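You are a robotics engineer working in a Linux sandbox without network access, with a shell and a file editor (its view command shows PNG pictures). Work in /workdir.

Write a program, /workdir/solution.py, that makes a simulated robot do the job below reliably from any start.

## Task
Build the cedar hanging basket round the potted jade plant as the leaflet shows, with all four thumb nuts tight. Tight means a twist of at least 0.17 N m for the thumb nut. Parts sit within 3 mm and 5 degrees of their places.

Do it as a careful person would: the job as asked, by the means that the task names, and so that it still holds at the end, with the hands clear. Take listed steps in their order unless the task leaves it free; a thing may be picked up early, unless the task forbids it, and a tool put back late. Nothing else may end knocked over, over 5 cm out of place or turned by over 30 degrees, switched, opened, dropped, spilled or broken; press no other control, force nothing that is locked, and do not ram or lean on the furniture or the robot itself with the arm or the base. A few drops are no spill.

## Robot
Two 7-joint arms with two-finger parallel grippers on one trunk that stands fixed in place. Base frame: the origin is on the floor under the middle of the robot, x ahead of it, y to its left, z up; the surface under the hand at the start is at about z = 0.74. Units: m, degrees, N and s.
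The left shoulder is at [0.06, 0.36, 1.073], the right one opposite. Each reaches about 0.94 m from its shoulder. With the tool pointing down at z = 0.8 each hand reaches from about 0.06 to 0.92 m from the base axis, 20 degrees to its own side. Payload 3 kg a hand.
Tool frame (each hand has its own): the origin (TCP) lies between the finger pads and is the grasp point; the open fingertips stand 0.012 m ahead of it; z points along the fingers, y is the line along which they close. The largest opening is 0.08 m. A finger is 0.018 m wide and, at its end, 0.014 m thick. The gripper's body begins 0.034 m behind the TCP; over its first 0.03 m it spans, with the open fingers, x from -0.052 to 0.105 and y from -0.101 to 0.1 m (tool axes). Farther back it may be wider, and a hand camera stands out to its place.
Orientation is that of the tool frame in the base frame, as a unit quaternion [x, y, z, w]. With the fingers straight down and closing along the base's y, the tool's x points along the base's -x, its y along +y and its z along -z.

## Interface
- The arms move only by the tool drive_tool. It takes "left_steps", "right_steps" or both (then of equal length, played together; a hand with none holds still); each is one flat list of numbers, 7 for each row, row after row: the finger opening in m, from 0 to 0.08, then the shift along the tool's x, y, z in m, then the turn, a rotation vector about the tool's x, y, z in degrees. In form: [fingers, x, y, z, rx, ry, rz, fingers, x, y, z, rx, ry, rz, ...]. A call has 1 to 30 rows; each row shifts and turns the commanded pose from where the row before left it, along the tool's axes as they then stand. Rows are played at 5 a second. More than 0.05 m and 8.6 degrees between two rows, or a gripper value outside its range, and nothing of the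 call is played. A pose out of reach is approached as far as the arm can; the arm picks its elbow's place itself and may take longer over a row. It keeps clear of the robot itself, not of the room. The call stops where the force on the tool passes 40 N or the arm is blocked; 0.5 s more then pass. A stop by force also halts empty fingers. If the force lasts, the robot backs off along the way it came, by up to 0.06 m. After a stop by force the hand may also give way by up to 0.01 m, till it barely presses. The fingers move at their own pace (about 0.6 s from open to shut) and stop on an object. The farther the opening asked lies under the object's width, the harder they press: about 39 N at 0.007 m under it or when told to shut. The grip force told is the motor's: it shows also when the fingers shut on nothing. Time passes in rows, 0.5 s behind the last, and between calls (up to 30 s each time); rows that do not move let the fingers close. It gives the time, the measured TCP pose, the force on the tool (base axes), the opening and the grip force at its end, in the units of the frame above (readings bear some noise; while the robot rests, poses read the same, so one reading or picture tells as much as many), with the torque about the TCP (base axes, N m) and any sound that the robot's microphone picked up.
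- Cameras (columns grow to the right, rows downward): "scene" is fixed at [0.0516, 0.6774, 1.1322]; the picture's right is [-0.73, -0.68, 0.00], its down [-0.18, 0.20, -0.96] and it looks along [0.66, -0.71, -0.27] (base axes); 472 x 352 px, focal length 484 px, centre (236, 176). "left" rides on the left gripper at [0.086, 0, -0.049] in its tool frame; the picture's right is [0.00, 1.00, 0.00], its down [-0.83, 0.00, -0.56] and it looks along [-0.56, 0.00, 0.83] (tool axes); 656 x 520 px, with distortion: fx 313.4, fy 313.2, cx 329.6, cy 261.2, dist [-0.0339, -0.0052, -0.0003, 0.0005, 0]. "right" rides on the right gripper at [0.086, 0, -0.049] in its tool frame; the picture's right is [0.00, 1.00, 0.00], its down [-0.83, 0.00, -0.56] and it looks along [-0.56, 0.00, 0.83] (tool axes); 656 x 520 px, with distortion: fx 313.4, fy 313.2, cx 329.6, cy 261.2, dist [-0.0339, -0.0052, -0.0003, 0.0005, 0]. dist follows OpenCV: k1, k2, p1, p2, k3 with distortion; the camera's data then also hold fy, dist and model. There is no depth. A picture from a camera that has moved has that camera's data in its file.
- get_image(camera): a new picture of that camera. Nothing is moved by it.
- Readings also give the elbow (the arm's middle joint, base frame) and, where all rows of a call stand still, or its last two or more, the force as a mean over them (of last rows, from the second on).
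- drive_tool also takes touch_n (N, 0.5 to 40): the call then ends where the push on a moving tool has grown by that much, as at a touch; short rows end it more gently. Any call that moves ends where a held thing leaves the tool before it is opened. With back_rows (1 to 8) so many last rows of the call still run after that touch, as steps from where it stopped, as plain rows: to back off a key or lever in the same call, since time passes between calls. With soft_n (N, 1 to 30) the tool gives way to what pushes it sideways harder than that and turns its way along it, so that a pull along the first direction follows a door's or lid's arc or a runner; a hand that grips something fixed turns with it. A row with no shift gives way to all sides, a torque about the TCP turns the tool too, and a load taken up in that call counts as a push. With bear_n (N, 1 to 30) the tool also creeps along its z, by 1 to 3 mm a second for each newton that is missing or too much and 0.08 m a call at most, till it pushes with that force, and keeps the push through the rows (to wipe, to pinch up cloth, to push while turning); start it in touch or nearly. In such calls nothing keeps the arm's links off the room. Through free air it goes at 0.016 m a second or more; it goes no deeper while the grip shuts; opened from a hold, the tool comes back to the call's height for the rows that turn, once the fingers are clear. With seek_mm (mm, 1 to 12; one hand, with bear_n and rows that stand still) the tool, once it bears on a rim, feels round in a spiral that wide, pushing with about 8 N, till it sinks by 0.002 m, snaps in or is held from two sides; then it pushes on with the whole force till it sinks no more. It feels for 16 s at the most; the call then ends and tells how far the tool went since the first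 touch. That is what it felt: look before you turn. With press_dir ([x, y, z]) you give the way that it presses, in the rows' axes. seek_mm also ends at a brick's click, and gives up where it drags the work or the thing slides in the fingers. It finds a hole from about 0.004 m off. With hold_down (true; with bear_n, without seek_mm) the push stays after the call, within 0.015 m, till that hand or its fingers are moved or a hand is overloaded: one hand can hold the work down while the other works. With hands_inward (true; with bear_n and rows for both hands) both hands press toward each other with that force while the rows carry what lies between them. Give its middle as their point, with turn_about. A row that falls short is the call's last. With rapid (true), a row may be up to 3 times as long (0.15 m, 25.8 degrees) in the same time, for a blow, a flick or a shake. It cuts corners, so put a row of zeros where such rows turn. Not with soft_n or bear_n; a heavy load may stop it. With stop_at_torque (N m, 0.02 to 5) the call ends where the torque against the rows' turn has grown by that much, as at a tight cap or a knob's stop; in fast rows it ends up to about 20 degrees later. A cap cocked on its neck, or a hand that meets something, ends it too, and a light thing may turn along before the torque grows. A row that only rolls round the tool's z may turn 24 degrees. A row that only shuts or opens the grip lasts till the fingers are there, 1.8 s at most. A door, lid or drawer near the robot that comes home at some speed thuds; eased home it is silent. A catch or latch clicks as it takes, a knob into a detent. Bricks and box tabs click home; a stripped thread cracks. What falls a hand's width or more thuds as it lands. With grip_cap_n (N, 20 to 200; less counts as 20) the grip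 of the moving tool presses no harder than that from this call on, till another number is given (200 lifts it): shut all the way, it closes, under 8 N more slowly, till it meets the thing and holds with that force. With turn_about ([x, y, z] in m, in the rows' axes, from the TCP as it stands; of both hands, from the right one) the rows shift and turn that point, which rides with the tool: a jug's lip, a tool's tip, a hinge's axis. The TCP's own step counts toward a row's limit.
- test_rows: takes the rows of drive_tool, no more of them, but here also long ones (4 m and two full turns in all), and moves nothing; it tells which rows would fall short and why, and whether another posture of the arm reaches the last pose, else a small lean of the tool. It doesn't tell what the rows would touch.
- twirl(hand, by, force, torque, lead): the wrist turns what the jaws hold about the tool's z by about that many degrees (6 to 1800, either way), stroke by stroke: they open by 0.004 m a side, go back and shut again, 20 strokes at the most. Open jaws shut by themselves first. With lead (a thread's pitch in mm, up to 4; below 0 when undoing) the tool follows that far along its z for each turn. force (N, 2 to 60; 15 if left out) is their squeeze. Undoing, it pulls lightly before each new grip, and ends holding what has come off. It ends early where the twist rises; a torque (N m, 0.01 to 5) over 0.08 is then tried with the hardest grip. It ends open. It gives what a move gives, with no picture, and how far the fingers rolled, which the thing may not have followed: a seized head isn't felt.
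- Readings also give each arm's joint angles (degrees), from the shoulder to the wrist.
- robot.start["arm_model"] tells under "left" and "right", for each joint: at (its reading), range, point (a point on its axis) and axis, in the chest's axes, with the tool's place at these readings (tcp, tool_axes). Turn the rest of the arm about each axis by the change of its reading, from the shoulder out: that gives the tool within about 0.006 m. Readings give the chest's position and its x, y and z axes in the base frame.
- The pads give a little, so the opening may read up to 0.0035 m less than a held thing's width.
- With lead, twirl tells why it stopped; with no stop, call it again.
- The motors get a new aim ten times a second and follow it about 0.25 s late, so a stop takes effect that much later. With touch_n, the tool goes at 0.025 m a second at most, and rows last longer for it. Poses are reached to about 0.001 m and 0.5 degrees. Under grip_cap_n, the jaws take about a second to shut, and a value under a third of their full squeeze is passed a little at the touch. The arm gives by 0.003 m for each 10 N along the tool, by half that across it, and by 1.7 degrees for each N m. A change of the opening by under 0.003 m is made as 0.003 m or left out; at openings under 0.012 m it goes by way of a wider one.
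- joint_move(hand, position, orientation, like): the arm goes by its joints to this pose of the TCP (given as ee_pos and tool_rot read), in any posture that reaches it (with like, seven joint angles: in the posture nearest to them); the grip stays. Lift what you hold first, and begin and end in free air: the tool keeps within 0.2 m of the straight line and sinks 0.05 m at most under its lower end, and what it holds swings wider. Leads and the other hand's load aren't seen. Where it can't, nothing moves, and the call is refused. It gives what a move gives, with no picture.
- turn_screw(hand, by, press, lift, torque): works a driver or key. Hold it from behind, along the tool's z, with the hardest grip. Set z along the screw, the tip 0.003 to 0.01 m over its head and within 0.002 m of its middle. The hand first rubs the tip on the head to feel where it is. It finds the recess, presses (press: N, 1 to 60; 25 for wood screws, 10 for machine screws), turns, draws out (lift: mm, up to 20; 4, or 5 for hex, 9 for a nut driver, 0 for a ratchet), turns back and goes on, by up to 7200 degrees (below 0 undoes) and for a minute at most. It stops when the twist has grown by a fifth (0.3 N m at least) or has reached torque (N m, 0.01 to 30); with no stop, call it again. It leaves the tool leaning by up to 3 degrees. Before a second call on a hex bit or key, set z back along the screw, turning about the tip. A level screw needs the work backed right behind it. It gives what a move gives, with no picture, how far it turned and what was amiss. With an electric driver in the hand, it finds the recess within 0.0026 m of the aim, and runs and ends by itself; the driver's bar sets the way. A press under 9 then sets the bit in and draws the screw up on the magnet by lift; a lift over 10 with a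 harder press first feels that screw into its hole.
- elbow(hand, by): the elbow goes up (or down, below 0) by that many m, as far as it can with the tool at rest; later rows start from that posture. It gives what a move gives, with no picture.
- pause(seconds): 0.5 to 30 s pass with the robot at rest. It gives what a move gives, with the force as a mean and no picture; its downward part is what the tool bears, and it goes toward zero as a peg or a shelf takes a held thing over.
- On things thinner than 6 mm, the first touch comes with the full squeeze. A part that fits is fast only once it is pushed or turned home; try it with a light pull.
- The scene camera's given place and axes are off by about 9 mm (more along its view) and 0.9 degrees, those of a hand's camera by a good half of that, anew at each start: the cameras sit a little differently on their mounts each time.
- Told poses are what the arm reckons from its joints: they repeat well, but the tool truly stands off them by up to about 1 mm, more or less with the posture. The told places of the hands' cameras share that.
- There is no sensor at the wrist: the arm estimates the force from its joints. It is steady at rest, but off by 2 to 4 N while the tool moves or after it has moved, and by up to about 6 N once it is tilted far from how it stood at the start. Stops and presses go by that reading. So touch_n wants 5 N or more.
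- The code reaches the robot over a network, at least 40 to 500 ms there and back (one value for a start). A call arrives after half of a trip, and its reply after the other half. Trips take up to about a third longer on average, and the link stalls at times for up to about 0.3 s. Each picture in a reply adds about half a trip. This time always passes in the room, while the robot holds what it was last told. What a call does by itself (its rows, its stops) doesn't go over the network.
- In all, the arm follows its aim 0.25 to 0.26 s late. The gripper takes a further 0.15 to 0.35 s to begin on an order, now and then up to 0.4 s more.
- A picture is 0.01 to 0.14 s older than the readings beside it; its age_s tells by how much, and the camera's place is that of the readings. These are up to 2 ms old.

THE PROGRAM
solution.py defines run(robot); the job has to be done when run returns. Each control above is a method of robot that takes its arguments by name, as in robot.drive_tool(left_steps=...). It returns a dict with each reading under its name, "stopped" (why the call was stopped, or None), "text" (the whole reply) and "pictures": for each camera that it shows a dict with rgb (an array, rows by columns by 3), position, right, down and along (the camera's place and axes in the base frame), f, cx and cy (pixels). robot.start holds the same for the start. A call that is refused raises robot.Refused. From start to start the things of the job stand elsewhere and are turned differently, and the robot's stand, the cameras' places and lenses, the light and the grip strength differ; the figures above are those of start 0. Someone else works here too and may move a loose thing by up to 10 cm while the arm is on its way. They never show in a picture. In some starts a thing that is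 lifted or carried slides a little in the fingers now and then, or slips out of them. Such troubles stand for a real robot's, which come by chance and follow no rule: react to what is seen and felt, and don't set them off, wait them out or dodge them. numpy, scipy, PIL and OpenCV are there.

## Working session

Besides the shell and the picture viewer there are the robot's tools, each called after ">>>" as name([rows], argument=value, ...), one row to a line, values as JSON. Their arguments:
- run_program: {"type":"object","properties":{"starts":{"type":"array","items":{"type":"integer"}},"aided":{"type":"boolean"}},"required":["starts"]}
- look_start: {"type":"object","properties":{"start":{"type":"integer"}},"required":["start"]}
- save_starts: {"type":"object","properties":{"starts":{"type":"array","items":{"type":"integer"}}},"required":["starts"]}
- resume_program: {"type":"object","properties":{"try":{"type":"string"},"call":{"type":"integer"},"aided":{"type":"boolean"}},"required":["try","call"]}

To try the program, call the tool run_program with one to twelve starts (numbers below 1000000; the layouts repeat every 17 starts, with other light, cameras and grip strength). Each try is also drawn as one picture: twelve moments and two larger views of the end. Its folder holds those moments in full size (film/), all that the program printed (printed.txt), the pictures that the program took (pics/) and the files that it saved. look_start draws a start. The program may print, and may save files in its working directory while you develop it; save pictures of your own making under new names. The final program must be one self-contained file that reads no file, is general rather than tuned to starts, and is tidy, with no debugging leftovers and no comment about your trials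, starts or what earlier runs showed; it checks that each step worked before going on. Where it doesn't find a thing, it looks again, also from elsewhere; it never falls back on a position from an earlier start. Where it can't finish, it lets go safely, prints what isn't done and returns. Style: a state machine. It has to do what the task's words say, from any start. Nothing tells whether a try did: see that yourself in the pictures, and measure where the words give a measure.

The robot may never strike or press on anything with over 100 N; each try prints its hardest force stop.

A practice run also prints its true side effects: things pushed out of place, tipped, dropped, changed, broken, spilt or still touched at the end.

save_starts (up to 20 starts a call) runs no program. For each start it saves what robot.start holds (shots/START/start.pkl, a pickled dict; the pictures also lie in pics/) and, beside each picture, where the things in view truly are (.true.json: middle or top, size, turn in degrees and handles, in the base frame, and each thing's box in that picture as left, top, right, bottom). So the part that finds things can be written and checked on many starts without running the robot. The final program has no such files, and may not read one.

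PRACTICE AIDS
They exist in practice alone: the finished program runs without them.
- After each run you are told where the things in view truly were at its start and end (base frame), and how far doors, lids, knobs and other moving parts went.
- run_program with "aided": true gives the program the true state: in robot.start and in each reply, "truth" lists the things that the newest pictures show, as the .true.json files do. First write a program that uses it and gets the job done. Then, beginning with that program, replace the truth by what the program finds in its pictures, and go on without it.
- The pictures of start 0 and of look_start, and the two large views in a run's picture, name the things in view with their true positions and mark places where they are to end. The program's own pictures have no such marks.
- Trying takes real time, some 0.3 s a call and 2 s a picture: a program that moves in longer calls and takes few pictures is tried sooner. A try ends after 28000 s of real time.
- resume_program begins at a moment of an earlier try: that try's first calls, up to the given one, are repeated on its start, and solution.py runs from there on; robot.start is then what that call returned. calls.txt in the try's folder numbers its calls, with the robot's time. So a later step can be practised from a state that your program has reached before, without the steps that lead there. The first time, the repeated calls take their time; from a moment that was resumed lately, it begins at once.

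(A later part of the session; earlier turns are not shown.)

>>> run_program(starts=[7001,7002,7003,7004], aided=true)

```text
start 7001: the program ran to its end; ended at 2658 s after 1382 calls; force stops 0; side effects: none; picture: runs/052_start7001/film.png
truly, at the start (base frame, m): basket floor middle [0.737, -0.086, 0.793], turned -88.0 degrees; cedar slat middle [0.42, 0.218, 0.75], turned -137.0 degrees; cedar slat middle [0.598, 0.002, 0.75], turned 91.0 degrees; cedar slat middle [0.681, 0.156, 0.75], turned -88.0 degrees; cedar slat middle [0.726, 0.22, 0.75], turned -89.0 degrees; cedar slat middle [0.779, 0.144, 0.75], turned -95.0 degrees; cedar slat middle [0.848, 0.142, 0.75], turned -87.0 degrees; potted jade plant middle [0.491, -0.201, 0.818], turned 76.0 degrees; basket hanger middle [0.768, -0.384, 0.862], turned -128.0 degrees; thumb nut middle [0.538, -0.062, 0.748], turned -152.0 degrees; thumb nut middle [0.502, -0.003, 0.748], turned 31.0 degrees; thumb nut middle [0.461, 0.059, 0.748], turned -81.0 degrees; thumb nut middle [0.454, 0.003, 0.748], turned 167.0 degrees; young elephant ear middle [0.59, 0.511, 0.872], turned 0.0 degrees; young money tree middle [0.705, 0.51, 0.856], turned 0.0 degrees; nursery pack middle [0.705, 0.52, 0.777], turned -90.0 degrees
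truly, at the end (base frame, m): basket floor middle [0.588, -0.128, 0.793], turned -95.0 degrees; cedar slat middle [0.596, -0.048, 0.802], turned 175.0 degrees; cedar slat middle [0.509, -0.121, 0.782], turned 84.0 degrees; cedar slat middle [0.668, -0.135, 0.782], turned -95.0 degrees; cedar slat middle [0.581, -0.207, 0.802], turned 175.0 degrees; cedar slat middle [0.509, -0.12, 0.822], turned -95.0 degrees; cedar slat middle [0.667, -0.135, 0.822], turned -95.0 degrees; potted jade plant middle [0.588, -0.127, 0.83], turned 85.0 degrees; basket hanger middle [0.589, -0.129, 0.953], turned -95.0 degrees; thumb nut middle [0.501, -0.2, 0.849], turned 155.0 degrees; thumb nut middle [0.66, -0.215, 0.849], turned 22.0 degrees; thumb nut middle [0.675, -0.055, 0.849], turned -140.0 degrees; thumb nut middle [0.516, -0.041, 0.849], turned -141.0 degrees; young elephant ear middle [0.59, 0.511, 0.872], turned 0.0 degrees; young money tree middle [0.705, 0.51, 0.856], turned 0.0 degrees; nursery pack middle [0.705, 0.52, 0.777], turned -90.0 degrees
Trouble (bring the basket's floor within reach): the left hand was stopped: FORCED drop
Trouble (put the nuts on and tighten them): the left hand was stopped: FORCED drop
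Trouble (put the nuts on and tighten them): the left hand was stopped: stopped in row 5 (left hand): the held thing left the tool; the commanded pose is now the measured one
Trouble (put the nuts on and tighten them): the left hand was stopped: FORCED drop
Trouble (put the nuts on and tighten them): the nut lies otherwise than was thought
Trouble (turn fallen parts the right way up): the left hand was stopped: FORCED drop
Trouble (put the nuts on and tighten them): the nut lies otherwise than was thought
Trouble (turn fallen parts the right way up): the left hand was stopped: FORCED drop
Trouble (turn fallen parts the right way up): the left hand was stopped: FORCED drop
Trouble (turn fallen parts the right way up): the left hand was stopped: FORCED drop
Trouble (put the nuts on and tighten them): the nut lies otherwise than was thought
Trouble (turn fallen parts the right way up): the left hand was stopped: stopped in row 6 (left hand): the held thing left the tool; the commanded pose is now the measured one
Trouble (put the nuts on and tighten them): the left hand was stopped: FORCED drop
Trouble (put the nuts on and tighten them): the right hand was stopped: FORCED drop
Trouble (put the nuts on and tighten them): the right hand was stopped: stopped in row 9 (right hand): the held thing left the tool; the commanded pose is now the measured one
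Not done: 1 x nut not seen in its place
Not done: 1 x nut not seen in its place
Not done: 1 x nut not seen in its place
Not done: 1 x nut not seen in its place

start 7002: the program ran to its end; ended at 2641 s after 1267 calls; force stops 0; side effects: none; picture: runs/052_start7002/film.png
truly, at the start (base frame, m): basket floor middle [0.8, -0.18, 0.793], turned -90.0 degrees; cedar slat middle [0.619, 0.099, 0.75], turned -98.0 degrees; cedar slat middle [0.711, 0.087, 0.75], turned -87.0 degrees; cedar slat middle [0.483, -0.029, 0.75], turned 136.0 degrees; cedar slat middle [0.772, 0.119, 0.75], turned -92.0 degrees; cedar slat middle [0.836, 0.089, 0.75], turned -95.0 degrees; cedar slat middle [0.886, 0.085, 0.75], turned -91.0 degrees; potted jade plant middle [0.521, -0.238, 0.818], turned -47.0 degrees; basket hanger middle [0.792, -0.499, 0.862], turned 103.0 degrees; thumb nut middle [0.642, -0.129, 0.748], turned 27.0 degrees; thumb nut middle [0.696, -0.345, 0.748], turned 121.0 degrees; thumb nut middle [0.597, -0.393, 0.748], turned 103.0 degrees; thumb nut middle [0.635, -0.253, 0.748], turned -3.0 degrees; young elephant ear middle [0.64, 0.411, 0.872], turned 0.0 degrees; young money tree middle [0.755, 0.41, 0.856], turned 0.0 degrees; nursery pack middle [0.755, 0.42, 0.777], turned -90.0 degrees
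truly, at the end (base frame, m): basket floor middle [0.524, -0.099, 0.793], turned -99.0 degrees; cedar slat middle [0.445, -0.086, 0.782], turned -99.0 degrees; cedar slat middle [0.537, -0.021, 0.802], turned -10.0 degrees; cedar slat middle [0.603, -0.112, 0.782], turned 81.0 degrees; cedar slat middle [0.511, -0.178, 0.802], turned -9.0 degrees; cedar slat middle [0.445, -0.087, 0.822], turned 81.0 degrees; cedar slat middle [0.603, -0.112, 0.822], turned -99.0 degrees; potted jade plant middle [0.524, -0.099, 0.83], turned -99.0 degrees; basket hanger middle [0.525, -0.1, 0.953], turned 81.0 degrees; thumb nut middle [0.616, -0.033, 0.849], turned -83.0 degrees; thumb nut middle [0.43, -0.206, 0.748], turned -87.0 degrees; thumb nut middle [0.589, -0.191, 0.849], turned 109.0 degrees; thumb nut middle [0.458, -0.007, 0.849], turned 31.0 degrees; moss pole middle [0.695, 0.538, 0.857], turned -90.0 degrees; watering stake middle [0.635, 0.538, 0.808], turned -90.0 degrees; young elephant ear middle [0.64, 0.411, 0.872], turned 0.0 degrees
Trouble (bring the basket's floor within reach): the plant is not where it should be
Trouble (put the nuts on and tighten them): the right hand was stopped: FORCED drop
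Trouble (put the nuts on and tighten them): the right hand was stopped: FORCED drop
Trouble (put the nuts on and tighten them): the right hand was stopped: FORCED drop
Trouble (put the nuts on and tighten them): the left hand was stopped: FORCED drop
Trouble (put the nuts on and tighten them): the left hand was stopped: FORCED drop
Trouble (put the nuts on and tighten them): the nut lies otherwise than was thought
Trouble (turn fallen parts the right way up): the right hand was stopped: FORCED drop
Trouble (put the nuts on and tighten them): the nut lies otherwise than was thought
Trouble (turn fallen parts the right way up): the right hand was stopped: FORCED drop
Trouble (put the nuts on and tighten them): the nut lies otherwise than was thought
Trouble (turn fallen parts the right way up): the right hand was stopped: FORCED drop
Trouble (put the nuts on and tighten them): the nut lies otherwise than was thought
Trouble (turn fallen parts the right way up): the right hand was stopped: FORCED drop
Trouble (turn fallen parts the right way up): the right hand was stopped: FORCED drop
Trouble (put the nuts on and tighten them): the right hand was stopped: FORCED drop
Not done: 1 x nut not tight

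start 7003: the program ran to its end; ended at 2118 s after 1094 calls; force stops 0; side effects: none; picture: runs/052_start7003/film.png
truly, at the start (base frame, m): basket floor middle [0.756, -0.065, 0.793], turned -87.0 degrees; cedar slat middle [0.472, 0.238, 0.75], turned 38.0 degrees; cedar slat middle [0.621, 0.198, 0.75], turned -85.0 degrees; cedar slat middle [0.681, 0.212, 0.75], turned -96.0 degrees; cedar slat middle [0.731, 0.185, 0.75], turned -88.0 degrees; cedar slat middle [0.77, 0.294, 0.75], turned 92.0 degrees; cedar slat middle [0.844, 0.191, 0.75], turned -82.0 degrees; potted jade plant middle [0.46, -0.141, 0.818], turned -51.0 degrees; basket hanger middle [0.783, -0.342, 0.862], turned -176.0 degrees; thumb nut middle [0.596, -0.03, 0.748], turned 135.0 degrees; thumb nut middle [0.617, 0.028, 0.748], turned -106.0 degrees; thumb nut middle [0.524, -0.025, 0.748], turned -17.0 degrees; thumb nut middle [0.544, -0.251, 0.748], turned -113.0 degrees; young elephant ear middle [0.59, 0.511, 0.872], turned 0.0 degrees; young money tree middle [0.705, 0.51, 0.856], turned 0.0 degrees; nursery pack middle [0.705, 0.52, 0.777], turned -90.0 degrees
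truly, at the end (base frame, m): basket floor middle [0.55, -0.06, 0.793], turned -95.0 degrees; cedar slat middle [0.558, 0.02, 0.802], turned -5.0 degrees; cedar slat middle [0.471, -0.053, 0.822], turned 85.0 degrees; cedar slat middle [0.47, -0.053, 0.782], turned -95.0 degrees; cedar slat middle [0.63, -0.067, 0.782], turned -95.0 degrees; cedar slat middle [0.544, -0.139, 0.802], turned -5.0 degrees; cedar slat middle [0.63, -0.066, 0.822], turned -95.0 degrees; potted jade plant middle [0.55, -0.059, 0.83], turned -94.0 degrees; basket hanger middle [0.55, -0.06, 0.953], turned -95.0 degrees; thumb nut middle [0.482, 0.084, 0.748], turned 71.0 degrees; thumb nut middle [0.626, 0.002, 0.847], turned 135.0 degrees; thumb nut middle [0.623, -0.146, 0.849], turned -127.0 degrees; thumb nut middle [0.613, -0.197, 0.748], turned -103.0 degrees; moss pole middle [0.645, 0.638, 0.857], turned -90.0 degrees; watering stake middle [0.585, 0.638, 0.808], turned -90.0 degrees; young elephant ear middle [0.59, 0.511, 0.872], turned 0.0 degrees
Trouble (bring the basket's floor within reach): the left hand was stopped: FORCED drop
Trouble (stack the slats): the slat sticks above its seat
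Trouble (stack the slats): the slat sticks above its seat
Trouble (put the nuts on and tighten them): the right hand was stopped: FORCED drop
Trouble (put the nuts on and tighten them): the right hand was stopped: FORCED drop
Trouble (put the nuts on and tighten them): the nut lies otherwise than was thought
Trouble (turn fallen parts the right way up): the left hand was stopped: FORCED drop
Trouble (put the nuts on and tighten them): the nut lies otherwise than was thought
Trouble (put the nuts on and tighten them): the left hand was stopped: FORCED drop
Trouble (turn fallen parts the right way up): the nut lies otherwise than was thought
Trouble (put the nuts on and tighten them): the left hand was stopped: FORCED drop
Trouble (find the parts): not found: nut
Trouble (find the parts): not found: nut
Not done: 3 x nut not built in
Not done: 3 x nut not tight

start 7004: the program ran to its end; ended at 1086 s after 618 calls; force stops 0; side effects: none; picture: runs/052_start7004/film.png
truly, at the start (base frame, m): basket floor middle [0.718, -0.114, 0.793], turned 3.0 degrees; cedar slat middle [0.529, 0.09, 0.75], turned -86.0 degrees; cedar slat middle [0.611, 0.162, 0.75], turned -102.0 degrees; cedar slat middle [0.678, 0.122, 0.75], turned -91.0 degrees; cedar slat middle [0.718, 0.131, 0.75], turned -89.0 degrees; cedar slat middle [0.767, 0.15, 0.75], turned -83.0 degrees; cedar slat middle [0.818, 0.152, 0.75], turned -89.0 degrees; potted jade plant middle [0.654, -0.299, 0.818], turned -93.0 degrees; basket hanger middle [0.881, -0.422, 0.862], turned -178.0 degrees; thumb nut middle [0.456, 0.113, 0.748], turned 46.0 degrees; thumb nut middle [0.582, -0.051, 0.748], turned -173.0 degrees; thumb nut middle [0.525, -0.182, 0.748], turned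 112.0 degrees; thumb nut middle [0.536, -0.289, 0.748], turned 25.0 degrees; young elephant ear middle [0.59, 0.461, 0.872], turned 0.0 degrees; young money tree middle [0.705, 0.46, 0.856], turned 0.0 degrees; nursery pack middle [0.705, 0.47, 0.777], turned -90.0 degrees
truly, at the end (base frame, m): basket floor middle [0.528, -0.099, 0.793], turned 5.0 degrees; cedar slat middle [0.535, -0.179, 0.782], turned -175.0 degrees; cedar slat middle [0.52, -0.02, 0.782], turned -175.0 degrees; cedar slat middle [0.448, -0.107, 0.802], turned -85.0 degrees; cedar slat middle [0.521, -0.02, 0.822], turned -175.0 degrees; cedar slat middle [0.608, -0.093, 0.802], turned -85.0 degrees; cedar slat middle [0.535, -0.179, 0.822], turned -175.0 degrees; potted jade plant middle [0.527, -0.099, 0.83], turned 5.0 degrees; basket hanger middle [0.528, -0.099, 0.953], turned -174.0 degrees; thumb nut middle [0.441, -0.027, 0.849], turned 155.0 degrees; thumb nut middle [0.6, -0.012, 0.849], turned 174.0 degrees; thumb nut middle [0.456, -0.186, 0.849], turned 83.0 degrees; thumb nut middle [0.615, -0.172, 0.849], turned 34.0 degrees; moss pole middle [0.645, 0.588, 0.857], turned -90.0 degrees; watering stake middle [0.585, 0.588, 0.808], turned -90.0 degrees; young elephant ear middle [0.59, 0.461, 0.872], turned 0.0 degrees
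Trouble (put the hanger on the rods): the hanger does not sit in its seat
Trouble (put the nuts on and tighten them): the left hand was stopped: FORCED drop
Trouble (put the nuts on and tighten them): the left hand was stopped: FORCED drop
Not done: 1 x nut not seen in its place
Not done: 1 x nut not seen in its place
Not done: 1 x nut not seen in its place
Not done: 1 x nut not seen in its place
```

```bash
cd /workdir; ls runs | tail -5; for s in 7002 7003; do echo == $s; grep -n "TROUBLE" runs/052_start$s/log.txt | head -40; done; cat lg.sh
```

```text
050_start6013
052_start7001
052_start7002
052_start7003
052_start7004
== 7002
105:  140.3 TROUBLE the plant is not where it should be | site:2550 perform:2203 _take2:2733 take:2159 reach_for:2133 recognise:2100
842:  928.8 TROUBLE the right hand was stopped: FORCED drop | nuts:2577 start_nut:2348 line_up:2245 travel:2085 follow_route:2073 cruise:1274 arrive:1246
942: 1062.0 TROUBLE the right hand was stopped: FORCED drop | nuts:2577 start_nut:2348 line_up:2250 go:1242 arrive:1246
1058: 1207.5 TROUBLE the right hand was stopped: FORCED drop | nuts:2577 start_nut:2348 line_up:2250 go:1242 arrive:1246
1169: 1368.5 TROUBLE the left hand was stopped: FORCED drop | nuts:2577 perform:2204 set_down:2182 travel:2085 follow_route:2073 cruise:1274 arrive:1246
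1433: 1696.6 TROUBLE the left hand was stopped: FORCED drop | nuts:2577 start_nut:2348 line_up:2250 go:1242 arrive:1246
1578: 1848.6 TROUBLE the nut lies otherwise than was thought | nuts:2577 start_nut:2347 _take2:2733 take:2159 reach_for:2135
1598: 1870.5 TROUBLE the right hand was stopped: FORCED drop | upright:2543 perform:2204 set_down:2182 travel:2085 follow_route:2073 cruise:1274 arrive:1246
1709: 1988.8 TROUBLE the nut lies otherwise than was thought | nuts:2577 start_nut:2347 _take2:2733 take:2159 reach_for:2135
1730: 2015.9 TROUBLE the right hand was stopped: FORCED drop | upright:2543 perform:2204 set_down:2182 travel:2085 follow_route:2073 cruise:1274 arrive:1246
1840: 2132.1 TROUBLE the nut lies otherwise than was thought | nuts:2577 start_nut:2347 _take2:2733 take:2159 reach_for:2135
1925: 2194.4 TROUBLE the right hand was stopped: FORCED drop | upright:2543 perform:2204 set_down:2182 travel:2085 follow_route:2073 cruise:1274 arrive:1246
2031: 2304.0 TROUBLE the nut lies otherwise than was thought | nuts:2577 start_nut:2347 _take2:2733 take:2159 reach_for:2135
2125: 2377.1 TROUBLE the right hand was stopped: FORCED drop | upright:2543 perform:2204 set_down:2182 travel:2085 follow_route:2073 cruise:1274 arrive:1246
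2214: 2503.2 TROUBLE the right hand was stopped: FORCED drop | upright:2543 perform:2204 set_down:2182 travel:2085 follow_route:2073 cruise:1274 arrive:1246
2314: 2629.8 TROUBLE the right hand was stopped: FORCED drop | nuts:2577 start_nut:2348 line_up:2250 go:1242 arrive:1246
== 7003
183:  213.8 TROUBLE the left hand was stopped: FORCED drop | site:2550 perform:2204 set_down:2182 travel:2085 follow_route:2073 cruise:1274 arrive:1246
336:  388.5 TROUBLE the slat sticks above its seat | slats:2562 build:2558 build_in:2298
620:  676.0 TROUBLE the slat sticks above its seat | slats:2562 build:2558 build_in:2298
1118: 1140.6 TROUBLE the right hand was stopped: FORCED drop | nuts:2577 start_nut:2348 line_up:2250 go:1242 arrive:1246
1230: 1286.6 TROUBLE the right hand was stopped: FORCED drop | nuts:2577 start_nut:2348 line_up:2245 travel:2085 follow_route:2073 cruise:1274 arrive:1246
1387: 1440.5 TROUBLE the nut lies otherwise than was thought | nuts:2577 start_nut:2347 _take2:2733 take:2159 reach_for:2135
1411: 1469.1 TROUBLE the left hand was stopped: FORCED drop | upright:2543 perform:2204 set_down:2182 travel:2085 follow_route:2073 cruise:1274 arrive:1246
1531: 1593.5 TROUBLE the nut lies otherwise than was thought | nuts:2577 start_nut:2347 _take2:2733 take:2159 reach_for:2135
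1639: 1719.2 TROUBLE the left hand was stopped: FORCED drop | nuts:2577 start_nut:2348 line_up:2245 travel:2085 follow_route:2073 cruise:1274 arrive:1246
1738: 1826.8 TROUBLE the nut lies otherwise than was thought | upright:2543 perform:2203 _take2:2733 take:2159 reach_for:2135
1774: 1859.8 TROUBLE the left hand was stopped: FORCED drop | nuts:2577 start_nut:2348 line_up:2250 go:1242 arrive:1246
1834: 1958.0 TROUBLE not found: nut | survey:2527
1920: 2094.1 TROUBLE not found: nut | survey:2527
#!/bin/bash
# lg.sh RUN [from-time to-time] [-v]: condensed log
d=$(ls -d runs/$1 runs/$1* 2>/dev/null | head -1); a=${2:-0}; b=${3:-99999}
if [ "$4" == "-v" ]; then awk -v a=$a -v b=$b '$1>=a && $1<=b' $d/log.txt | cut -c1-210; 
elif [ "$4" == "-f" ]; then awk -v a=$a -v b=$b '$1>=a && $1<=b' $d/log.txt | awk '!($2=="." && $0 !~ /STOP/) && $2!="look"' | sed 's/  */ /g' | cut -c1-210;
else awk -v a=$a -v b=$b '$1>=a && $1<=b' $d/log.txt | grep -E "TROUBLE|PERFORM|BUILD_IN|START_NUT|TIGHTEN|STOP|END|STATE (survey|recover|check)|-> line" | sed 's/  */ /g' | cut -c1-230; fi
```

```bash
cd /workdir; cat src/40_job.py
```

```text
# ---------------------------------------------------------------- the job

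# Where each hand looks from to take stock: x, y, z, yaw and pitch of the tool.
SURVEY = {"left": [(0.48, 0.16, 1.05, 0, 25), (0.62, 0.15, 1.06, 0, 10), (0.58, 0.10, 1.03, 55, 0), (0.58, 0.10, 1.03, 0, -5),
                   (0.58, 0.10, 1.03, -70, 0), (0.60, 0.10, 1.03, -130, 10), (0.68, 0.10, 1.03, -185, 0),
                   (0.74, 0.12, 1.08, -180, 25)],
          "right": [(0.50, -0.32, 1.05, 0, 25), (0.62, -0.42, 1.08, 0, 10), (0.66, -0.52, 1.08, 50, 10),
                    (0.72, -0.25, 1.08, -55, 10), (0.58, -0.08, 1.03, -55, 0), (0.58, -0.08, 1.03, 0, -5),
                    (0.58, -0.04, 1.03, 70, 0), (0.60, -0.04, 1.03, 130, 10), (0.68, -0.04, 1.03, 185, 0),
                    (0.74, -0.32, 1.08, 170, 25)]}
NOMINAL_LEVEL = 0.74
MOST_TROUBLES = 25
MOST_SEARCHES = 5
MOST_STEPS = 200


class State(Enum):
    SURVEY = "find the parts"
    UPRIGHT = "turn fallen parts the right way up"
    SITE = "bring the basket's floor within reach"
    SLATS = "stack the slats"
    PLANT = "set the plant in the ring"
    HANGER = "put the hanger on the rods"
    NUTS = "put the nuts on and tighten them"
    CHECK = "check the basket"
    RECOVER = "free the hands"
    STOP = "stand clear"
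    DONE = "done"


class Job:
    """The state machine. Each state is a method of its name that returns the next state."""

    def __init__(self, robot):
        self.robot = robot
        self.arms = [Arm(robot, name) for name in HANDS]
        self.world = self.hands = None
        self.troubles, self.searches, self.astray = 0, 0, []

    def run(self, state=State.SURVEY):
        steps = 0
        while state is not State.DONE:
            steps += 1
            state = State.STOP if steps > MOST_STEPS else state
            try:
                state = getattr(self, state.name.lower())()
            except (Trouble, self.robot.Refused) as trouble:
                print("Trouble (%s): %s" % (state.value, trouble))
                self.troubles += 1
                if state is State.STOP or self.troubles >= MOST_TROUBLES or self.searches >= MOST_SEARCHES:
                    state = State.DONE if state is State.STOP else State.STOP
                else:
                    state = State.UPRIGHT if isinstance(trouble, Surprise) else State.RECOVER

    def look_round(self, arm):
        """One hand's views of the table; after each trouble from slightly other places."""
        lift = max([thing.cloud[:, 2].max() - 0.99 for thing in self.world.things] + [0.0]) if self.world else 0.0
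        aside = min(0.015 * self.troubles, 0.04) * heading(137.5 * self.troubles)
        poses = [arm.chain.within(Pose(aside + (x, y, z + lift), tool_axes(yaw, pitch)))
                 for x, y, z, yaw, pitch in SURVEY[arm.name]]
        views = []
        arm.opening = OPEN
        for pose in poses:
            if self.world:
                self.hands.travel(arm, pose)
            else:
                arm.cruise(pose)
            views.append(arm.look())
        return views

    def survey(self):
        views, levels = [], []
        for arm, other in zip(self.arms, self.arms[::-1]):
            if not self.world:
                other.cruise(Pose(at_height(other.pose.p, 1.12), other.pose.R), other.parking)
                arm.go(Pose(at_height(arm.pose.p, 1.08), arm.pose.R))
            own = self.look_round(arm)
            levels.append(self.world.level if self.world else calibrate(arm.lens, own, NOMINAL_LEVEL))
            views += own
        if None in levels:
            raise Trouble("the cameras could not be calibrated")
        finder = Finder(views, float(np.mean(levels)))
        things = finder.kit(self.world.things if self.world else [])
        missing = [shape.name for shape in KIT if lacking(shape, things)]
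        self.searches = self.searches + 1 if missing else 0
        if missing:
            raise Trouble("not found: " + ", ".join(missing))
        if self.world:
            self.world.things = things
            for thing in sorted(things, key=lambda thing: thing.pose.p[2]):
                if thing.loose and thing.shape is not PLANT:      # these views tell the plant's yaw too roughly
                    self.world.settle(thing)
        else:
            self.world = World(self.arms, finder.level, things, *finder.surroundings(things))
            self.hands = Hands(self.world)
        return State.UPRIGHT

    def upright(self):
        things = self.world.things
        fallen = list(filter(self.world.perched, things)) or [thing for thing in things if not thing.upright]
        if not fallen:
            return State.SITE
        self.hands.perform(self.world.toward_upright(fallen[0]))
        return State.UPRIGHT

    def site(self):
        move = self.world.toward_site()
        if move is None:
            return State.SLATS
        self.hands.perform(move)
        return State.SITE

    def build(self, shape, state, following):
        """One move toward building in all parts of a kind."""
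        if not self.world.loose(shape):
            return following
        move, direct = self.world.toward(self.world.loose(shape), self.world.seat_goals(shape))
        (self.hands.build_in if direct else self.hands.perform)(move)
        return state

    def slats(self):
        return self.build(SLAT, State.SLATS, State.PLANT)

    def plant(self):
        return self.build(PLANT, State.PLANT, State.HANGER)

    def hanger(self):
        return self.build(HANGER, State.HANGER, State.NUTS)

    def nuts(self):
        world = self.world
        slack = [nut for nut in world.built(NUT) if nut not in world.tight]
        if slack:
            self.hands.tighten(slack[0])
        elif world.loose(NUT):
            move, direct = world.toward(world.loose(NUT), world.nut_goals(*world.next_rod()))
            (self.hands.start_nut if direct else self.hands.perform)(move)
        else:
            return State.CHECK
        return State.NUTS

    def check(self):
        world = self.world
        views = [self.hands.overview(arm) for arm in self.arms]
        self.hands.locate(world.floor, views, KNOWN)
        self.astray = [part for part in world.built() if not world.stays(part, views)]
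        return State.STOP

    def recover(self):
        for arm in self.arms if self.world else []:
            self.hands.free(arm)
        return State.SURVEY

    def stop(self):
        for lack in self.lacks():
            print("Not done:", lack)
        for arm in self.arms if self.world else []:
            if arm.load or arm.opening == 0:
                self.hands.free(arm)
            self.hands.park(arm)
        return State.DONE

    def lacks(self):
        if not self.world:
            return ["the parts were not found, so nothing is built"]
        counts = [(len(self.world.loose(shape)), shape.name, "not built in") for shape in SEATS]
        counts.append((KIT[NUT] - len(self.world.tight), NUT.name, "not tight"))
        counts += [(1, part.shape.name, "not seen in its place") for part in self.astray]
        return ["%d x %s %s" % count for count in counts if count[0]]


def run(robot):
    Job(robot).run()
```

```bash
cd /workdir; ./lg.sh 052_start7003 360 395 -f | tail -40; echo; ./lg.sh 052_start7003 1845 2120 -f | tail -70
```

```text
 364.3 fit slat held 0.92/39 by [ 0.1 -0. -0.2] [ 0.4 -0. -0.2] ERR [ 0.2 0.3 -0.8] yaw -0.2 tilt 0.4/0
 364.3 fit slat held 0.97/38 by [0.1 0.1 6.7] [ 1.3 0.1 -0.1] ERR [ 0.2 0.5 -1.9] yaw -0.2 tilt 1.3/0
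 364.3 fit slat held 0.90/41 by [ 0.1 0.5 12.6] [ 2.9 0.3 -0.1] ERR [ 0.1 0.8 -4. ] yaw -0.2 tilt 3.0/0
 364.3 LINE_UP 
 369.0 fit slat held 0.97/34 by [0. 0.1 0.3] [-0.5 -0.1 0.1] ERR [ 0.4 0.6 -1.2] yaw 0.1 tilt 0.4/0
 369.0 fit slat held 1.00/36 by [0.1 0.2 7.3] [ 0.4 -0.1 0.1] ERR [ 0.5 0.8 -2.2] yaw 0.1 tilt 0.5/0
 369.0 fit slat held 0.95/38 by [ 0.1 0.4 13.7] [ 1.6 -0.1 0.1] ERR [ 0.5 0.9 -3.7] yaw 0.1 tilt 1.7/0
 369.0 fit floor [62] 0.93/267 by [ 0.3 -0. -2.1] [ 0. 0. -0.] ERR [-0.2 0.4 -0.4] yaw 0.1 tilt 0.0/0
 369.0 fit floor [62] 0.93/267 by [ 0. 0. -0.] [ 0. 0. -0.] ERR [-0.2 0.4 -0.4] yaw 0.1 tilt 0.0/0
 372.1 fit slat held 0.94/31 by [ 0. -0.2 -0. ] [ 0.3 -0.1 0. ] ERR [-0.2 0.1 -0.2] yaw 0.1 tilt 0.1/0
 372.1 fit slat held 0.91/32 by [-0.6 0.5 4.1] [ 3. 0.2 -0.4] ERR [-0.8 0.7 -4.1] yaw -0.3 tilt 2.6/0
 372.1 fit slat held 0.76/38 by [-1.6 1.7 6.7] [ 6.9 1.1 -0.9] ERR [-1.7 1.9 -9.5] yaw -0.9 tilt 6.6/0
 372.1 fit floor [63] 0.90/227 by [0.1 0.3 0.2] [ 0. 0. -0.1] ERR [-0.1 0.8 -0.2] yaw 0.0 tilt 0.0/0
 372.1 fit floor [62, 63] 0.91/500 by [-0. -0.3 -0.1] [0. 0. 0.1] ERR [-0.1 0.4 -0.3] yaw 0.1 tilt 0.0/0
 372.1 -> line_up [0.22 0.11 0. ]
 375.7 fit slat held 0.97/31 by [-0. 0. -0.1] [ 0. -0.1 0. ] ERR [-0.6 0. -1. ] yaw 0.1 tilt 0.1/0
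 375.7 fit slat held 0.91/32 by [-0.6 0.6 4.1] [ 2.6 0.2 -0.4] ERR [-1.2 0.6 -4.8] yaw -0.3 tilt 2.5/0
 375.7 fit slat held 0.79/38 by [-1.6 1.8 6.9] [ 6.3 1.1 -0.9] ERR [ -2.2 1.8 -10. ] yaw -0.9 tilt 6.3/0
 377.9 . 198 l [ 0.4722 -0.0482 0.8412] yaw -94.9 tilt 14.3 F [-3.2 -0.3 -1.9] Tz 0.06 w 0.0195 g25 q [ 33 30 15 112 -23 51 -32] el 0.04 STOP stopped in row 5 (left hand): the force on the tool changed by as mu
 379.9 fit slat held 0.93/30 by [-0. -0.3 0.4] [-4.2 0.4 0. ] ERR [-0. 0.6 -1.5] yaw 0.2 tilt 4.0/5
 379.9 fit slat held 0.79/33 by [-0.8 0.2 3.2] [-0.5 0.6 -0.4] ERR [-0.8 1.1 -6.7] yaw -0.3 tilt 0.4/5
 379.9 fit slat held 0.68/37 by [-1.5 1.1 5.5] [ 3.6 1.3 -0.9] ERR [ -1.6 2. -12.4] yaw -0.7 tilt 3.9/5
 383.3 . 202 l [ 0.4715 -0.0492 0.8433] yaw -94.3 tilt 19.1 F [-1.1 -0.5 -2.2] Tz 0.20 w 0.0195 g25 q [ 35 32 14 109 -25 57 -29] el 0.03 STOP stopped in row 4 (left hand): the force on the tool changed by as mu
 385.3 fit slat held 1.00/30 by [ 0. -0.4 0.2] [-3.4 0.1 -0. ] ERR [ 0.3 0.1 -1.2] yaw -0.3 tilt 2.7/3
 385.3 fit slat held 0.93/30 by [-0.7 0.3 2.8] [ 0.3 0.4 -0.5] ERR [-0.4 0.8 -6.7] yaw -0.8 tilt 1.1/3
 385.3 fit slat held 0.88/34 by [-1.6 1.3 5.7] [ 3.8 1.4 -1. ] ERR [ -1.3 1.8 -11.8] yaw -1.4 tilt 4.7/3
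 388.5 . 206 l [ 0.4709 -0.0482 0.8471] yaw -95.8 tilt 22.7 F [-2.6 -0.8 -1. ] Tz 0.11 w 0.0195 g25 q [ 36 32 14 106 -26 62 -30] el 0.03 STOP stopped in row 3 (left hand): the force on the tool changed by as mu
 388.5 TROUBLE the slat sticks above its seat | slats:2562 build:2558 build_in:2298
 388.5 STATE recover call 206
 389.7 fit slat held 0.94/31 by [-0. 0.1 0. ] [-0.1 0. 0.1] ERR [-0.3 0.9 -1.5] yaw 0.5 tilt 0.5/1
 389.7 fit slat held 0.87/31 by [-0.7 0.9 3.5] [ 3.1 0.2 -0.4] ERR [-0.9 1.7 -6. ] yaw 0.0 tilt 3.7/1
 389.7 fit slat held 0.74/35 by [-1.4 2.2 6. ] [ 7.1 0.9 -0.7] ERR [ -1.7 3. -11.5] yaw -0.5 tilt 7.8/1
 389.7 PUT_AWAY 

 1846.8 fit nut [295] 0.93/56 by [-0.2 -0.7 0.1] [ 0. 0. -0.] ERR [-0.5 -0.4 -0.3] yaw 60.5 tilt 0.0/0
 1846.8 fit nut [294, 295] 0.97/137 by [0.4 0.7 0.1] [0. 0. 0.] ERR [-0.2 0.2 -0.3] yaw 60.5 tilt 0.0/0
 1851.3 fit nut held 0.95/22 by [ 0.1 -0. 0.4] [-0.7 0.5 0.1] ERR [0.1 0.9 0.1] yaw 60.6 tilt 0.7/0
 1851.3 fit nut held 0.90/21 by [0.9 1.2 8.8] [-1.7 1.5 0. ] ERR [1. 2.1 0.5] yaw 60.5 tilt 2.2/0
 1851.3 fit nut held 0.17/72 by [ 0.3 0.3 -2.1] [ 1.7 -1.5 0. ] ERR [ 0.4 1.2 -18.4] yaw 60.5 tilt 2.5/0
 1851.3 LINE_UP 
 1854.2 fit nut held 0.87/23 by [-0.1 -0. 0. ] [-0.2 0.3 -0. ] ERR [ 0.3 0.4 -0.3] yaw 60.9 tilt 0.1/1
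 1854.2 fit nut held 0.87/23 by [0.9 0.9 8.4] [-1.1 1.3 -0. ] ERR [1.3 1.4 0.1] yaw 60.9 tilt 1.3/1
 1854.2 fit nut held 0.00/58 by [ 6.5 6.6 -0.3] [ 16.2 -16.9 0.2] ERR [ 6.9 7. -16.6] yaw 62.9 tilt 23.9/1
 1854.2 fit floor [297] 0.70/222 by [ 0.4 1. -3. ] [0. 0. 0.1] ERR [ 0.1 0. -0.4] yaw 0.1 tilt 0.0/0
 1854.2 fit floor [297] 0.76/37 by [-1.4 -0.5 -0.1] [ 0. 0. -0.6] ERR [-1.3 -0.5 -0.5] yaw -0.5 tilt 0.0/0
 1859.8 . 969 l [0.6357 0.011 0.8684] yaw -135.3 tilt 24.7 F [-2.4 0. 3.1] Tz 0.21 w 0.0 g20 q [ 19 41 9 90 20 60 -121] el 0.02 STOP FORCED drop 
 1859.8 TROUBLE the left hand was stopped: FORCED drop | nuts:2577 start_nut:2348 line_up:2250 go:1242 arrive:1246
 1859.8 STATE recover call 969
 1861.0 fit nut held 0.00/5 by [0. 0. 0.] [0. 0. 0.] ERR [ 9.8 8.5 12.8] yaw -70.4 tilt 0.3/90
 1861.0 fit nut held 0.71/17 by [-1.2 -2.1 -3.1] [-3. 2.5 0.2] ERR [8.5 6.3 1.8] yaw -70.1 tilt 3.7/90
 1861.0 fit nut held 0.64/14 by [-1.7 -2.5 4.2] [-5.9 5.5 0.3] ERR [8. 6. 1.] yaw -69.9 tilt 7.8/90
 1865.8 STATE survey call 973
 1958.0 TROUBLE not found: nut | survey:2527
 1958.0 floor [ 0.5498 -0.0604 0.739 ] -95 0 
 1958.0 slat [ 0.4694 -0.0536 0.781 ] 85 0 built
 1958.0 slat [ 0.6295 -0.068 0.781 ] 85 0 built
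 1958.0 plant [ 0.5509 -0.0603 0.751 ] -93 0 built
 1958.0 hanger [ 0.5497 -0.0604 0.831 ] 85 0 built
 1958.0 slat [ 0.4706 -0.0539 0.821 ] -95 0 built
 1958.0 slat [ 0.5434 -0.1395 0.801 ] -5 0 built
 1958.0 slat [0.5576 0.0188 0.801 ] -5 0 built
 1958.0 slat [ 0.6296 -0.0675 0.821 ] 85 0 built
 1958.0 nut [ 0.623 -0.1471 0.848 ] -110 0 built
 1958.0 nut [0.6346 0.0093 0.8487] 65 4 
 1958.0 nut [ 0.6116 -0.1992 0.7479] -0 0 
 1958.0 nut [0.4818 0.0846 0.7479] 0 0 
 1958.0 STATE recover call 1023
 1958.0 STATE survey call 1023
 2094.1 TROUBLE not found: nut | survey:2527
 2094.1 floor [ 0.5498 -0.0605 0.739 ] -95 0 
 2094.1 slat [ 0.4694 -0.0536 0.781 ] 85 0 built
 2094.1 slat [ 0.6295 -0.068 0.781 ] 85 0 built
 2094.1 plant [ 0.5508 -0.0604 0.751 ] -93 0 built
 2094.1 hanger [ 0.5497 -0.0604 0.831 ] 85 0 built
 2094.1 slat [ 0.4705 -0.0539 0.821 ] -95 0 built
 2094.1 slat [ 0.5434 -0.1396 0.801 ] -5 0 built
 2094.1 slat [0.5575 0.0187 0.801 ] -5 0 built
 2094.1 slat [ 0.6296 -0.0675 0.821 ] 85 0 built
 2094.1 nut [ 0.6229 -0.1471 0.848 ] -110 0 built
 2094.1 nut [0.6346 0.0093 0.8487] 65 4 
 2094.1 nut [ 0.6119 -0.1989 0.7479] -0 0 
 2094.1 nut [0.4817 0.0844 0.7479] 0 0 
 2094.1 STATE stop call 1093
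 2118.3 END cpu 123
```

View /workdir/runs/052_start7003/film.png

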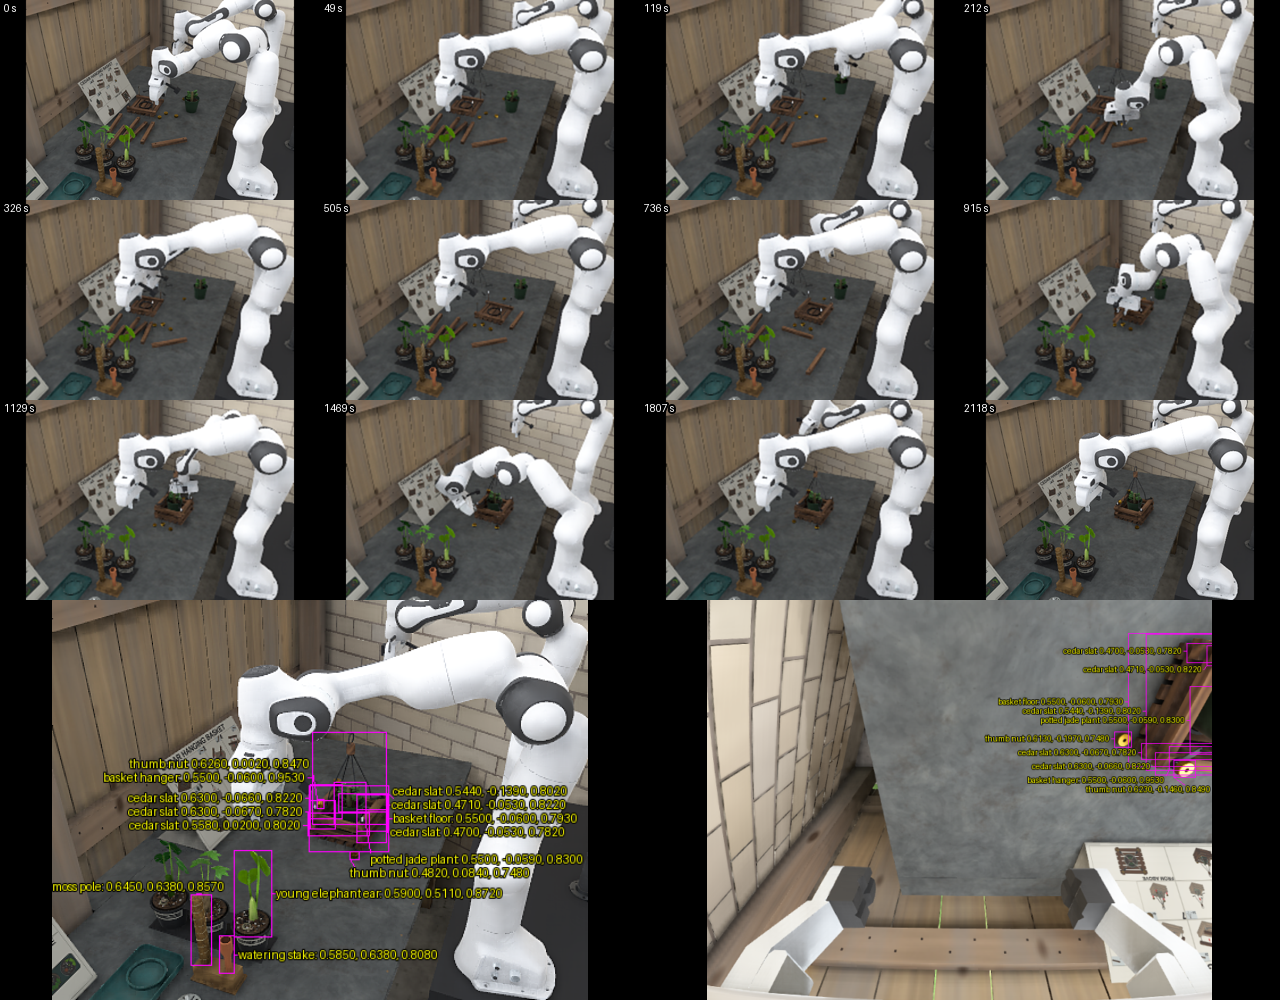

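```bash
cd /workdir; ./lg.sh 052_start7003 350 380 -v | cut -c1-200 | grep -v "fit slat  *held 0.[0-9]*/[0-9]* by \[.* [0-9]*\.[0-9]\] .*XXX" | tail -60; echo ......; ./lg.sh 052_start7003 640 677 -f | tail -45
```

```text
  351.2     . 184 r [ 0.5398 -0.5003  1.1396] yaw -0.1 tilt 0.0 F [-1.1 -0.2 -0.2] Tz -0.14 w 0.032 g0 q [-10 -11  -6 120  -1  70 -15] el -0.01   
  355.0     . 185 l [0.6255 0.2032 0.816 ] yaw -81.2 tilt 15.0 F [-2.8  0.1 -1.7] Tz 0.02 w 0.0317 g0 q [ 13  32   6 112 -24  45 -45] el 0.01   
  355.0   look 59 left
  355.0       fit slat [59] 0.98/96 by [-0.2  0.1  0. ] [0. 0. 0.] ERR [ 0.3  0.2 -0. ] yaw -0.3 tilt 0.1/0
  355.0       fit slat [59] 0.99/96 by [-0.   0.  -0.6] [ 0. -0. -0.] ERR [ 0.3  0.2 -0.7] yaw -0.3 tilt 0.1/0
  355.0       fit slat [59] 0.99/96 by [ 0. -0. -0.] [ 0. -0. -0.] ERR [ 0.3  0.2 -0.7] yaw -0.3 tilt 0.1/0
  359.9     . 187 l [0.6261 0.2033 0.7558] yaw -81.2 tilt 15.0 F [-1.  -1.  -0.8] Tz 0.11 w 0.0317 g0 q [ 14  40   4 110 -26  40 -43] el 0.01   
  359.9   look 60 left
  359.9       fit slat [60] 1.00/52 by [ 0.1 -0.2 -0.2] [ 0.  0. -0.] ERR [ 0.4 -0.  -0.9] yaw -0.3 tilt 0.1/0
  359.9       fit slat [59, 60] 0.99/148 by [-0.  0. -0.] [-0.  0. -0.] ERR [ 0.4  0.  -0.9] yaw -0.3 tilt 0.1/0
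  361.9     . 189 l [0.626  0.2033 0.7557] yaw -81.2 tilt 15.0 F [-0.9 -1.1 -0.7] Tz 0.13 w 0.0195 g25 q [ 14  40   4 110 -26  40 -43] el 0.01   
  364.3     . 190 l [0.6254 0.2036 0.7761] yaw -81.2 tilt 15.0 F [-0.8  0.8 -3.9] Tz 0.01 w 0.0195 g25 q [ 13  37   5 111 -25  41 -44] el 0.01   
  364.3   look 61 left
  364.3       fit slat held 0.92/39 by [ 0.1 -0.  -0.2] [ 0.4 -0.  -0.2] ERR [ 0.2  0.3 -0.8] yaw -0.2 tilt 0.4/0
  364.3       fit slat held 0.97/38 by [0.1 0.1 6.7] [ 1.3  0.1 -0.1] ERR [ 0.2  0.5 -1.9] yaw -0.2 tilt 1.3/0
  364.3       fit slat held 0.90/41 by [ 0.1  0.5 12.6] [ 2.9  0.3 -0.1] ERR [ 0.1  0.8 -4. ] yaw -0.2 tilt 3.0/0
  364.3 LINE_UP 
  369.0     . 192 l [ 0.5507 -0.0551  0.8794] yaw -94.9 tilt 14.6 F [-1.1  0.9 -1.6] Tz 0.05 w 0.0195 g25 q [ 30  35  16  96 -23  61 -38] el 0.04   
  369.0   look 62 left
  369.0       fit slat held 0.97/34 by [0.  0.1 0.3] [-0.5 -0.1  0.1] ERR [ 0.4  0.6 -1.2] yaw 0.1 tilt 0.4/0
  369.0       fit slat held 1.00/36 by [0.1 0.2 7.3] [ 0.4 -0.1  0.1] ERR [ 0.5  0.8 -2.2] yaw 0.1 tilt 0.5/0
  369.0       fit slat held 0.95/38 by [ 0.1  0.4 13.7] [ 1.6 -0.1  0.1] ERR [ 0.5  0.9 -3.7] yaw 0.1 tilt 1.7/0
  369.0       fit floor [62] 0.93/267 by [ 0.3 -0.  -2.1] [ 0.  0. -0.] ERR [-0.2  0.4 -0.4] yaw 0.1 tilt 0.0/0
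  369.0       fit floor [62] 0.93/267 by [ 0.  0. -0.] [ 0.  0. -0.] ERR [-0.2  0.4 -0.4] yaw 0.1 tilt 0.0/0
  372.1     . 194 l [ 0.4711 -0.0485  0.8674] yaw -94.9 tilt 14.6 F [-1.  -0.4 -0.8] Tz 0.14 w 0.0195 g25 q [ 31  28  17 112 -23  54 -32] el 0.04   
  372.1   look 63 left
  372.1       fit slat held 0.94/31 by [ 0.  -0.2 -0. ] [ 0.3 -0.1  0. ] ERR [-0.2  0.1 -0.2] yaw 0.1 tilt 0.1/0
  372.1       fit slat held 0.91/32 by [-0.6  0.5  4.1] [ 3.   0.2 -0.4] ERR [-0.8  0.7 -4.1] yaw -0.3 tilt 2.6/0
  372.1       fit slat held 0.76/38 by [-1.6  1.7  6.7] [ 6.9  1.1 -0.9] ERR [-1.7  1.9 -9.5] yaw -0.9 tilt 6.6/0
  372.1       fit floor [63] 0.90/227 by [0.1 0.3 0.2] [ 0.   0.  -0.1] ERR [-0.1  0.8 -0.2] yaw 0.0 tilt 0.0/0
  372.1       fit floor [62, 63] 0.91/500 by [-0.  -0.3 -0.1] [0.  0.  0.1] ERR [-0.1  0.4 -0.3] yaw 0.1 tilt 0.0/0
  372.1   -> line_up [0.22 0.11 0.  ]
  375.7     . 196 l [ 0.4717 -0.0486  0.8527] yaw -94.9 tilt 14.6 F [-1.8 -0.3  0.4] Tz 0.16 w 0.0195 g25 q [ 31  29  17 112 -24  53 -31] el 0.04   
  375.7   look 64 left
  375.7       fit slat held 0.97/31 by [-0.   0.  -0.1] [ 0.  -0.1  0. ] ERR [-0.6  0.  -1. ] yaw 0.1 tilt 0.1/0
  375.7       fit slat held 0.91/32 by [-0.6  0.6  4.1] [ 2.6  0.2 -0.4] ERR [-1.2  0.6 -4.8] yaw -0.3 tilt 2.5/0
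  375.7       fit slat held 0.79/38 by [-1.6  1.8  6.9] [ 6.3  1.1 -0.9] ERR [ -2.2   1.8 -10. ] yaw -0.9 tilt 6.3/0
  377.9     . 198 l [ 0.4722 -0.0482  0.8412] yaw -94.9 tilt 14.3 F [-3.2 -0.3 -1.9] Tz 0.06 w 0.0195 g25 q [ 33  30  15 112 -23  51 -32] el 0.04 STOP stopped in row 5 (left hand): the force on the to
  379.9     . 199 l [ 0.4722 -0.0488  0.8468] yaw -94.8 tilt 14.8 F [-1.  -0.5 -2.4] Tz -0.02 w 0.0195 g25 q [ 33  30  15 112 -24  52 -31] el 0.04   
  379.9   look 65 left
  379.9       fit slat held 0.93/30 by [-0.  -0.3  0.4] [-4.2  0.4  0. ] ERR [-0.   0.6 -1.5] yaw 0.2 tilt 4.0/5
  379.9       fit slat held 0.79/33 by [-0.8  0.2  3.2] [-0.5  0.6 -0.4] ERR [-0.8  1.1 -6.7] yaw -0.3 tilt 0.4/5
  379.9       fit slat held 0.68/37 by [-1.5  1.1  5.5] [ 3.6  1.3 -0.9] ERR [ -1.6   2.  -12.4] yaw -0.7 tilt 3.9/5
......
 643.3 fit slat [107] 1.00/96 by [-0.1 -0.4 0. ] [0. 0. 0.] ERR [-0.1 -0.6 -0.1] yaw -0.3 tilt 0.0/0
 643.3 fit slat [107] 1.00/96 by [ 0. 0. -0.6] [0. 0. 0.] ERR [-0.1 -0.6 -0.7] yaw -0.3 tilt 0.0/0
 643.3 fit slat [107] 1.00/96 by [ 0. 0. -0.] [ 0. 0. -0.] ERR [-0.1 -0.6 -0.7] yaw -0.3 tilt 0.0/0
 648.4 fit slat [108] 1.00/52 by [-0.2 0. -0.2] [0. 0. 0.] ERR [-0.3 -0.6 -0.8] yaw -0.3 tilt 0.0/0
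 648.4 fit slat [107, 108] 1.00/148 by [ 0.1 -0. 0.1] [ 0. 0. -0.] ERR [-0.2 -0.6 -0.7] yaw -0.4 tilt 0.0/0
 652.8 fit slat held 1.00/38 by [-0.1 0.1 -0.3] [-0.2 0.2 -0.2] ERR [ 0. 0.3 -1.1] yaw -0.2 tilt 0.6/0
 652.8 fit slat held 1.00/38 by [-0.2 -0. 6.7] [-0.7 0.9 -0.2] ERR [-0.1 0.2 -2.1] yaw -0.2 tilt 1.3/0
 652.8 fit slat held 0.90/41 by [-0.4 -0.2 12.7] [-1.7 2.1 -0.2] ERR [-0.3 -0. -4.1] yaw -0.2 tilt 2.8/0
 652.8 LINE_UP 
 656.4 fit slat held 1.00/38 by [ 0. -0.1 -0.2] [-0.1 0.1 0.1] ERR [-0.6 0.1 -1.5] yaw -0.3 tilt 0.1/0
 656.4 fit slat held 1.00/38 by [-0.1 -0.1 6.7] [-0.1 1. 0. ] ERR [-0.7 0.1 -2.6] yaw -0.3 tilt 0.9/0
 656.4 fit slat held 0.90/41 by [-0.4 -0.1 12.6] [ 0. 2.7 -0. ] ERR [-1. 0. -4.8] yaw -0.3 tilt 2.6/0
 656.4 fit floor [110] 0.82/274 by [-0.3 -0.2 -0.3] [ 0. 0. -0.] ERR [ 0.1 -0.2 -0.6] yaw 0.1 tilt 0.0/0
 656.4 fit floor [110] 0.79/224 by [ 0. -0.1 -0.1] [0. 0. 0.] ERR [ 0.2 -0.3 -0.7] yaw 0.1 tilt 0.0/0
 659.6 fit slat held 1.00/31 by [-0. 0. 0.2] [ 0. -0.1 0. ] ERR [-0.8 0.2 -1. ] yaw 0.4 tilt 0.2/0
 659.6 fit slat held 0.94/34 by [-0.2 0.2 6.3] [0.2 1.2 0.1] ERR [-1. 0.3 -2.8] yaw 0.5 tilt 1.3/0
 659.6 fit slat held 0.82/38 by [-1.6 1.7 6.7] [2. 6.4 0.9] ERR [ -2.3 1.8 -10.4] yaw 1.3 tilt 6.8/0
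 659.6 fit floor [111] 0.84/212 by [-0.1 0.4 0.1] [ 0. 0. -0.1] ERR [ 0. 0.1 -0.6] yaw 0.0 tilt 0.0/0
 659.6 fit floor [110, 111] 0.79/393 by [ 0. -0.3 -0.1] [0. 0. 0.] ERR [ 0. -0.2 -0.7] yaw 0.0 tilt 0.0/0
 659.6 -> line_up [-0.15 0.16 0. ]
 663.1 fit slat held 1.00/33 by [-0. 0. -0.1] [ 0.1 0.1 -0. ] ERR [-0.5 -0.2 -1.5] yaw 0.4 tilt 0.2/0
 663.1 fit slat held 0.91/34 by [-0.3 0.4 5.3] [0.4 2.1 0.2] ERR [-0.8 0.1 -4.1] yaw 0.6 tilt 2.1/0
 663.1 fit slat held 0.84/37 by [-1.6 1.5 6.6] [1.8 6.8 0.7] ERR [ -2.1 1.2 -10.8] yaw 1.2 tilt 7.0/0
 665.5 . 353 l [0.5538 0.0191 0.839 ] yaw -4.5 tilt 14.8 F [-2.2 1.3 -2.2] Tz 0.19 w 0.0195 g25 q [ 26 34 7 105 3 55 26] el 0.02 STOP stopped in row 5 (left hand): the force on the tool changed by as much as wa
 667.5 fit slat held 0.97/31 by [-0.6 0. 0.2] [0.4 5.6 0. ] ERR [-0.3 -0.1 -0.7] yaw 0.3 tilt 5.7/5
 667.5 fit slat held 0.97/31 by [-0.8 -0. 7.2] [ 0.6 6.5 -0. ] ERR [-0.6 -0.1 -1.8] yaw 0.2 tilt 6.5/5
 667.5 fit slat held 0.82/33 by [-1.7 0.4 11.7] [1.1 9.2 0.1] ERR [-1.5 0.2 -5.3] yaw 0.4 tilt 9.3/5
 670.6 . 357 l [0.5525 0.0197 0.8476] yaw -4.7 tilt 9.0 F [-1.4 1.7 -1. ] Tz 0.06 w 0.0195 g25 q [ 28 30 6 110 1 48 28] el 0.01 STOP stopped in row 2 (left hand): the force on the tool changed by as much as was
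 672.6 fit slat held 0.94/32 by [-0. 0. -0.2] [-0. 0.5 0.1] ERR [-0.6 -0.4 -1.5] yaw 0.3 tilt 0.3/0
 672.6 fit slat held 0.94/31 by [-0.2 0. 6.8] [0.1 1.3 0. ] ERR [-0.7 -0.4 -2.6] yaw 0.2 tilt 1.1/0
 672.6 fit slat held 0.78/36 by [-1.3 1.4 7.5] [1.7 6.5 0.8] ERR [-1.9 1. -9.9] yaw 1.1 tilt 6.5/0
 676.0 . 361 l [0.5535 0.0201 0.8474] yaw -5.0 tilt 8.4 F [-2.1 0.5 -0.4] Tz 0.13 w 0.0195 g25 q [ 28 30 6 110 1 47 28] el 0.01 STOP stopped in row 3 (left hand): the force on the tool changed by as much as was
 676.0 TROUBLE the slat sticks above its seat | slats:2562 build:2558 build_in:2298
 676.0 STATE recover call 361
```

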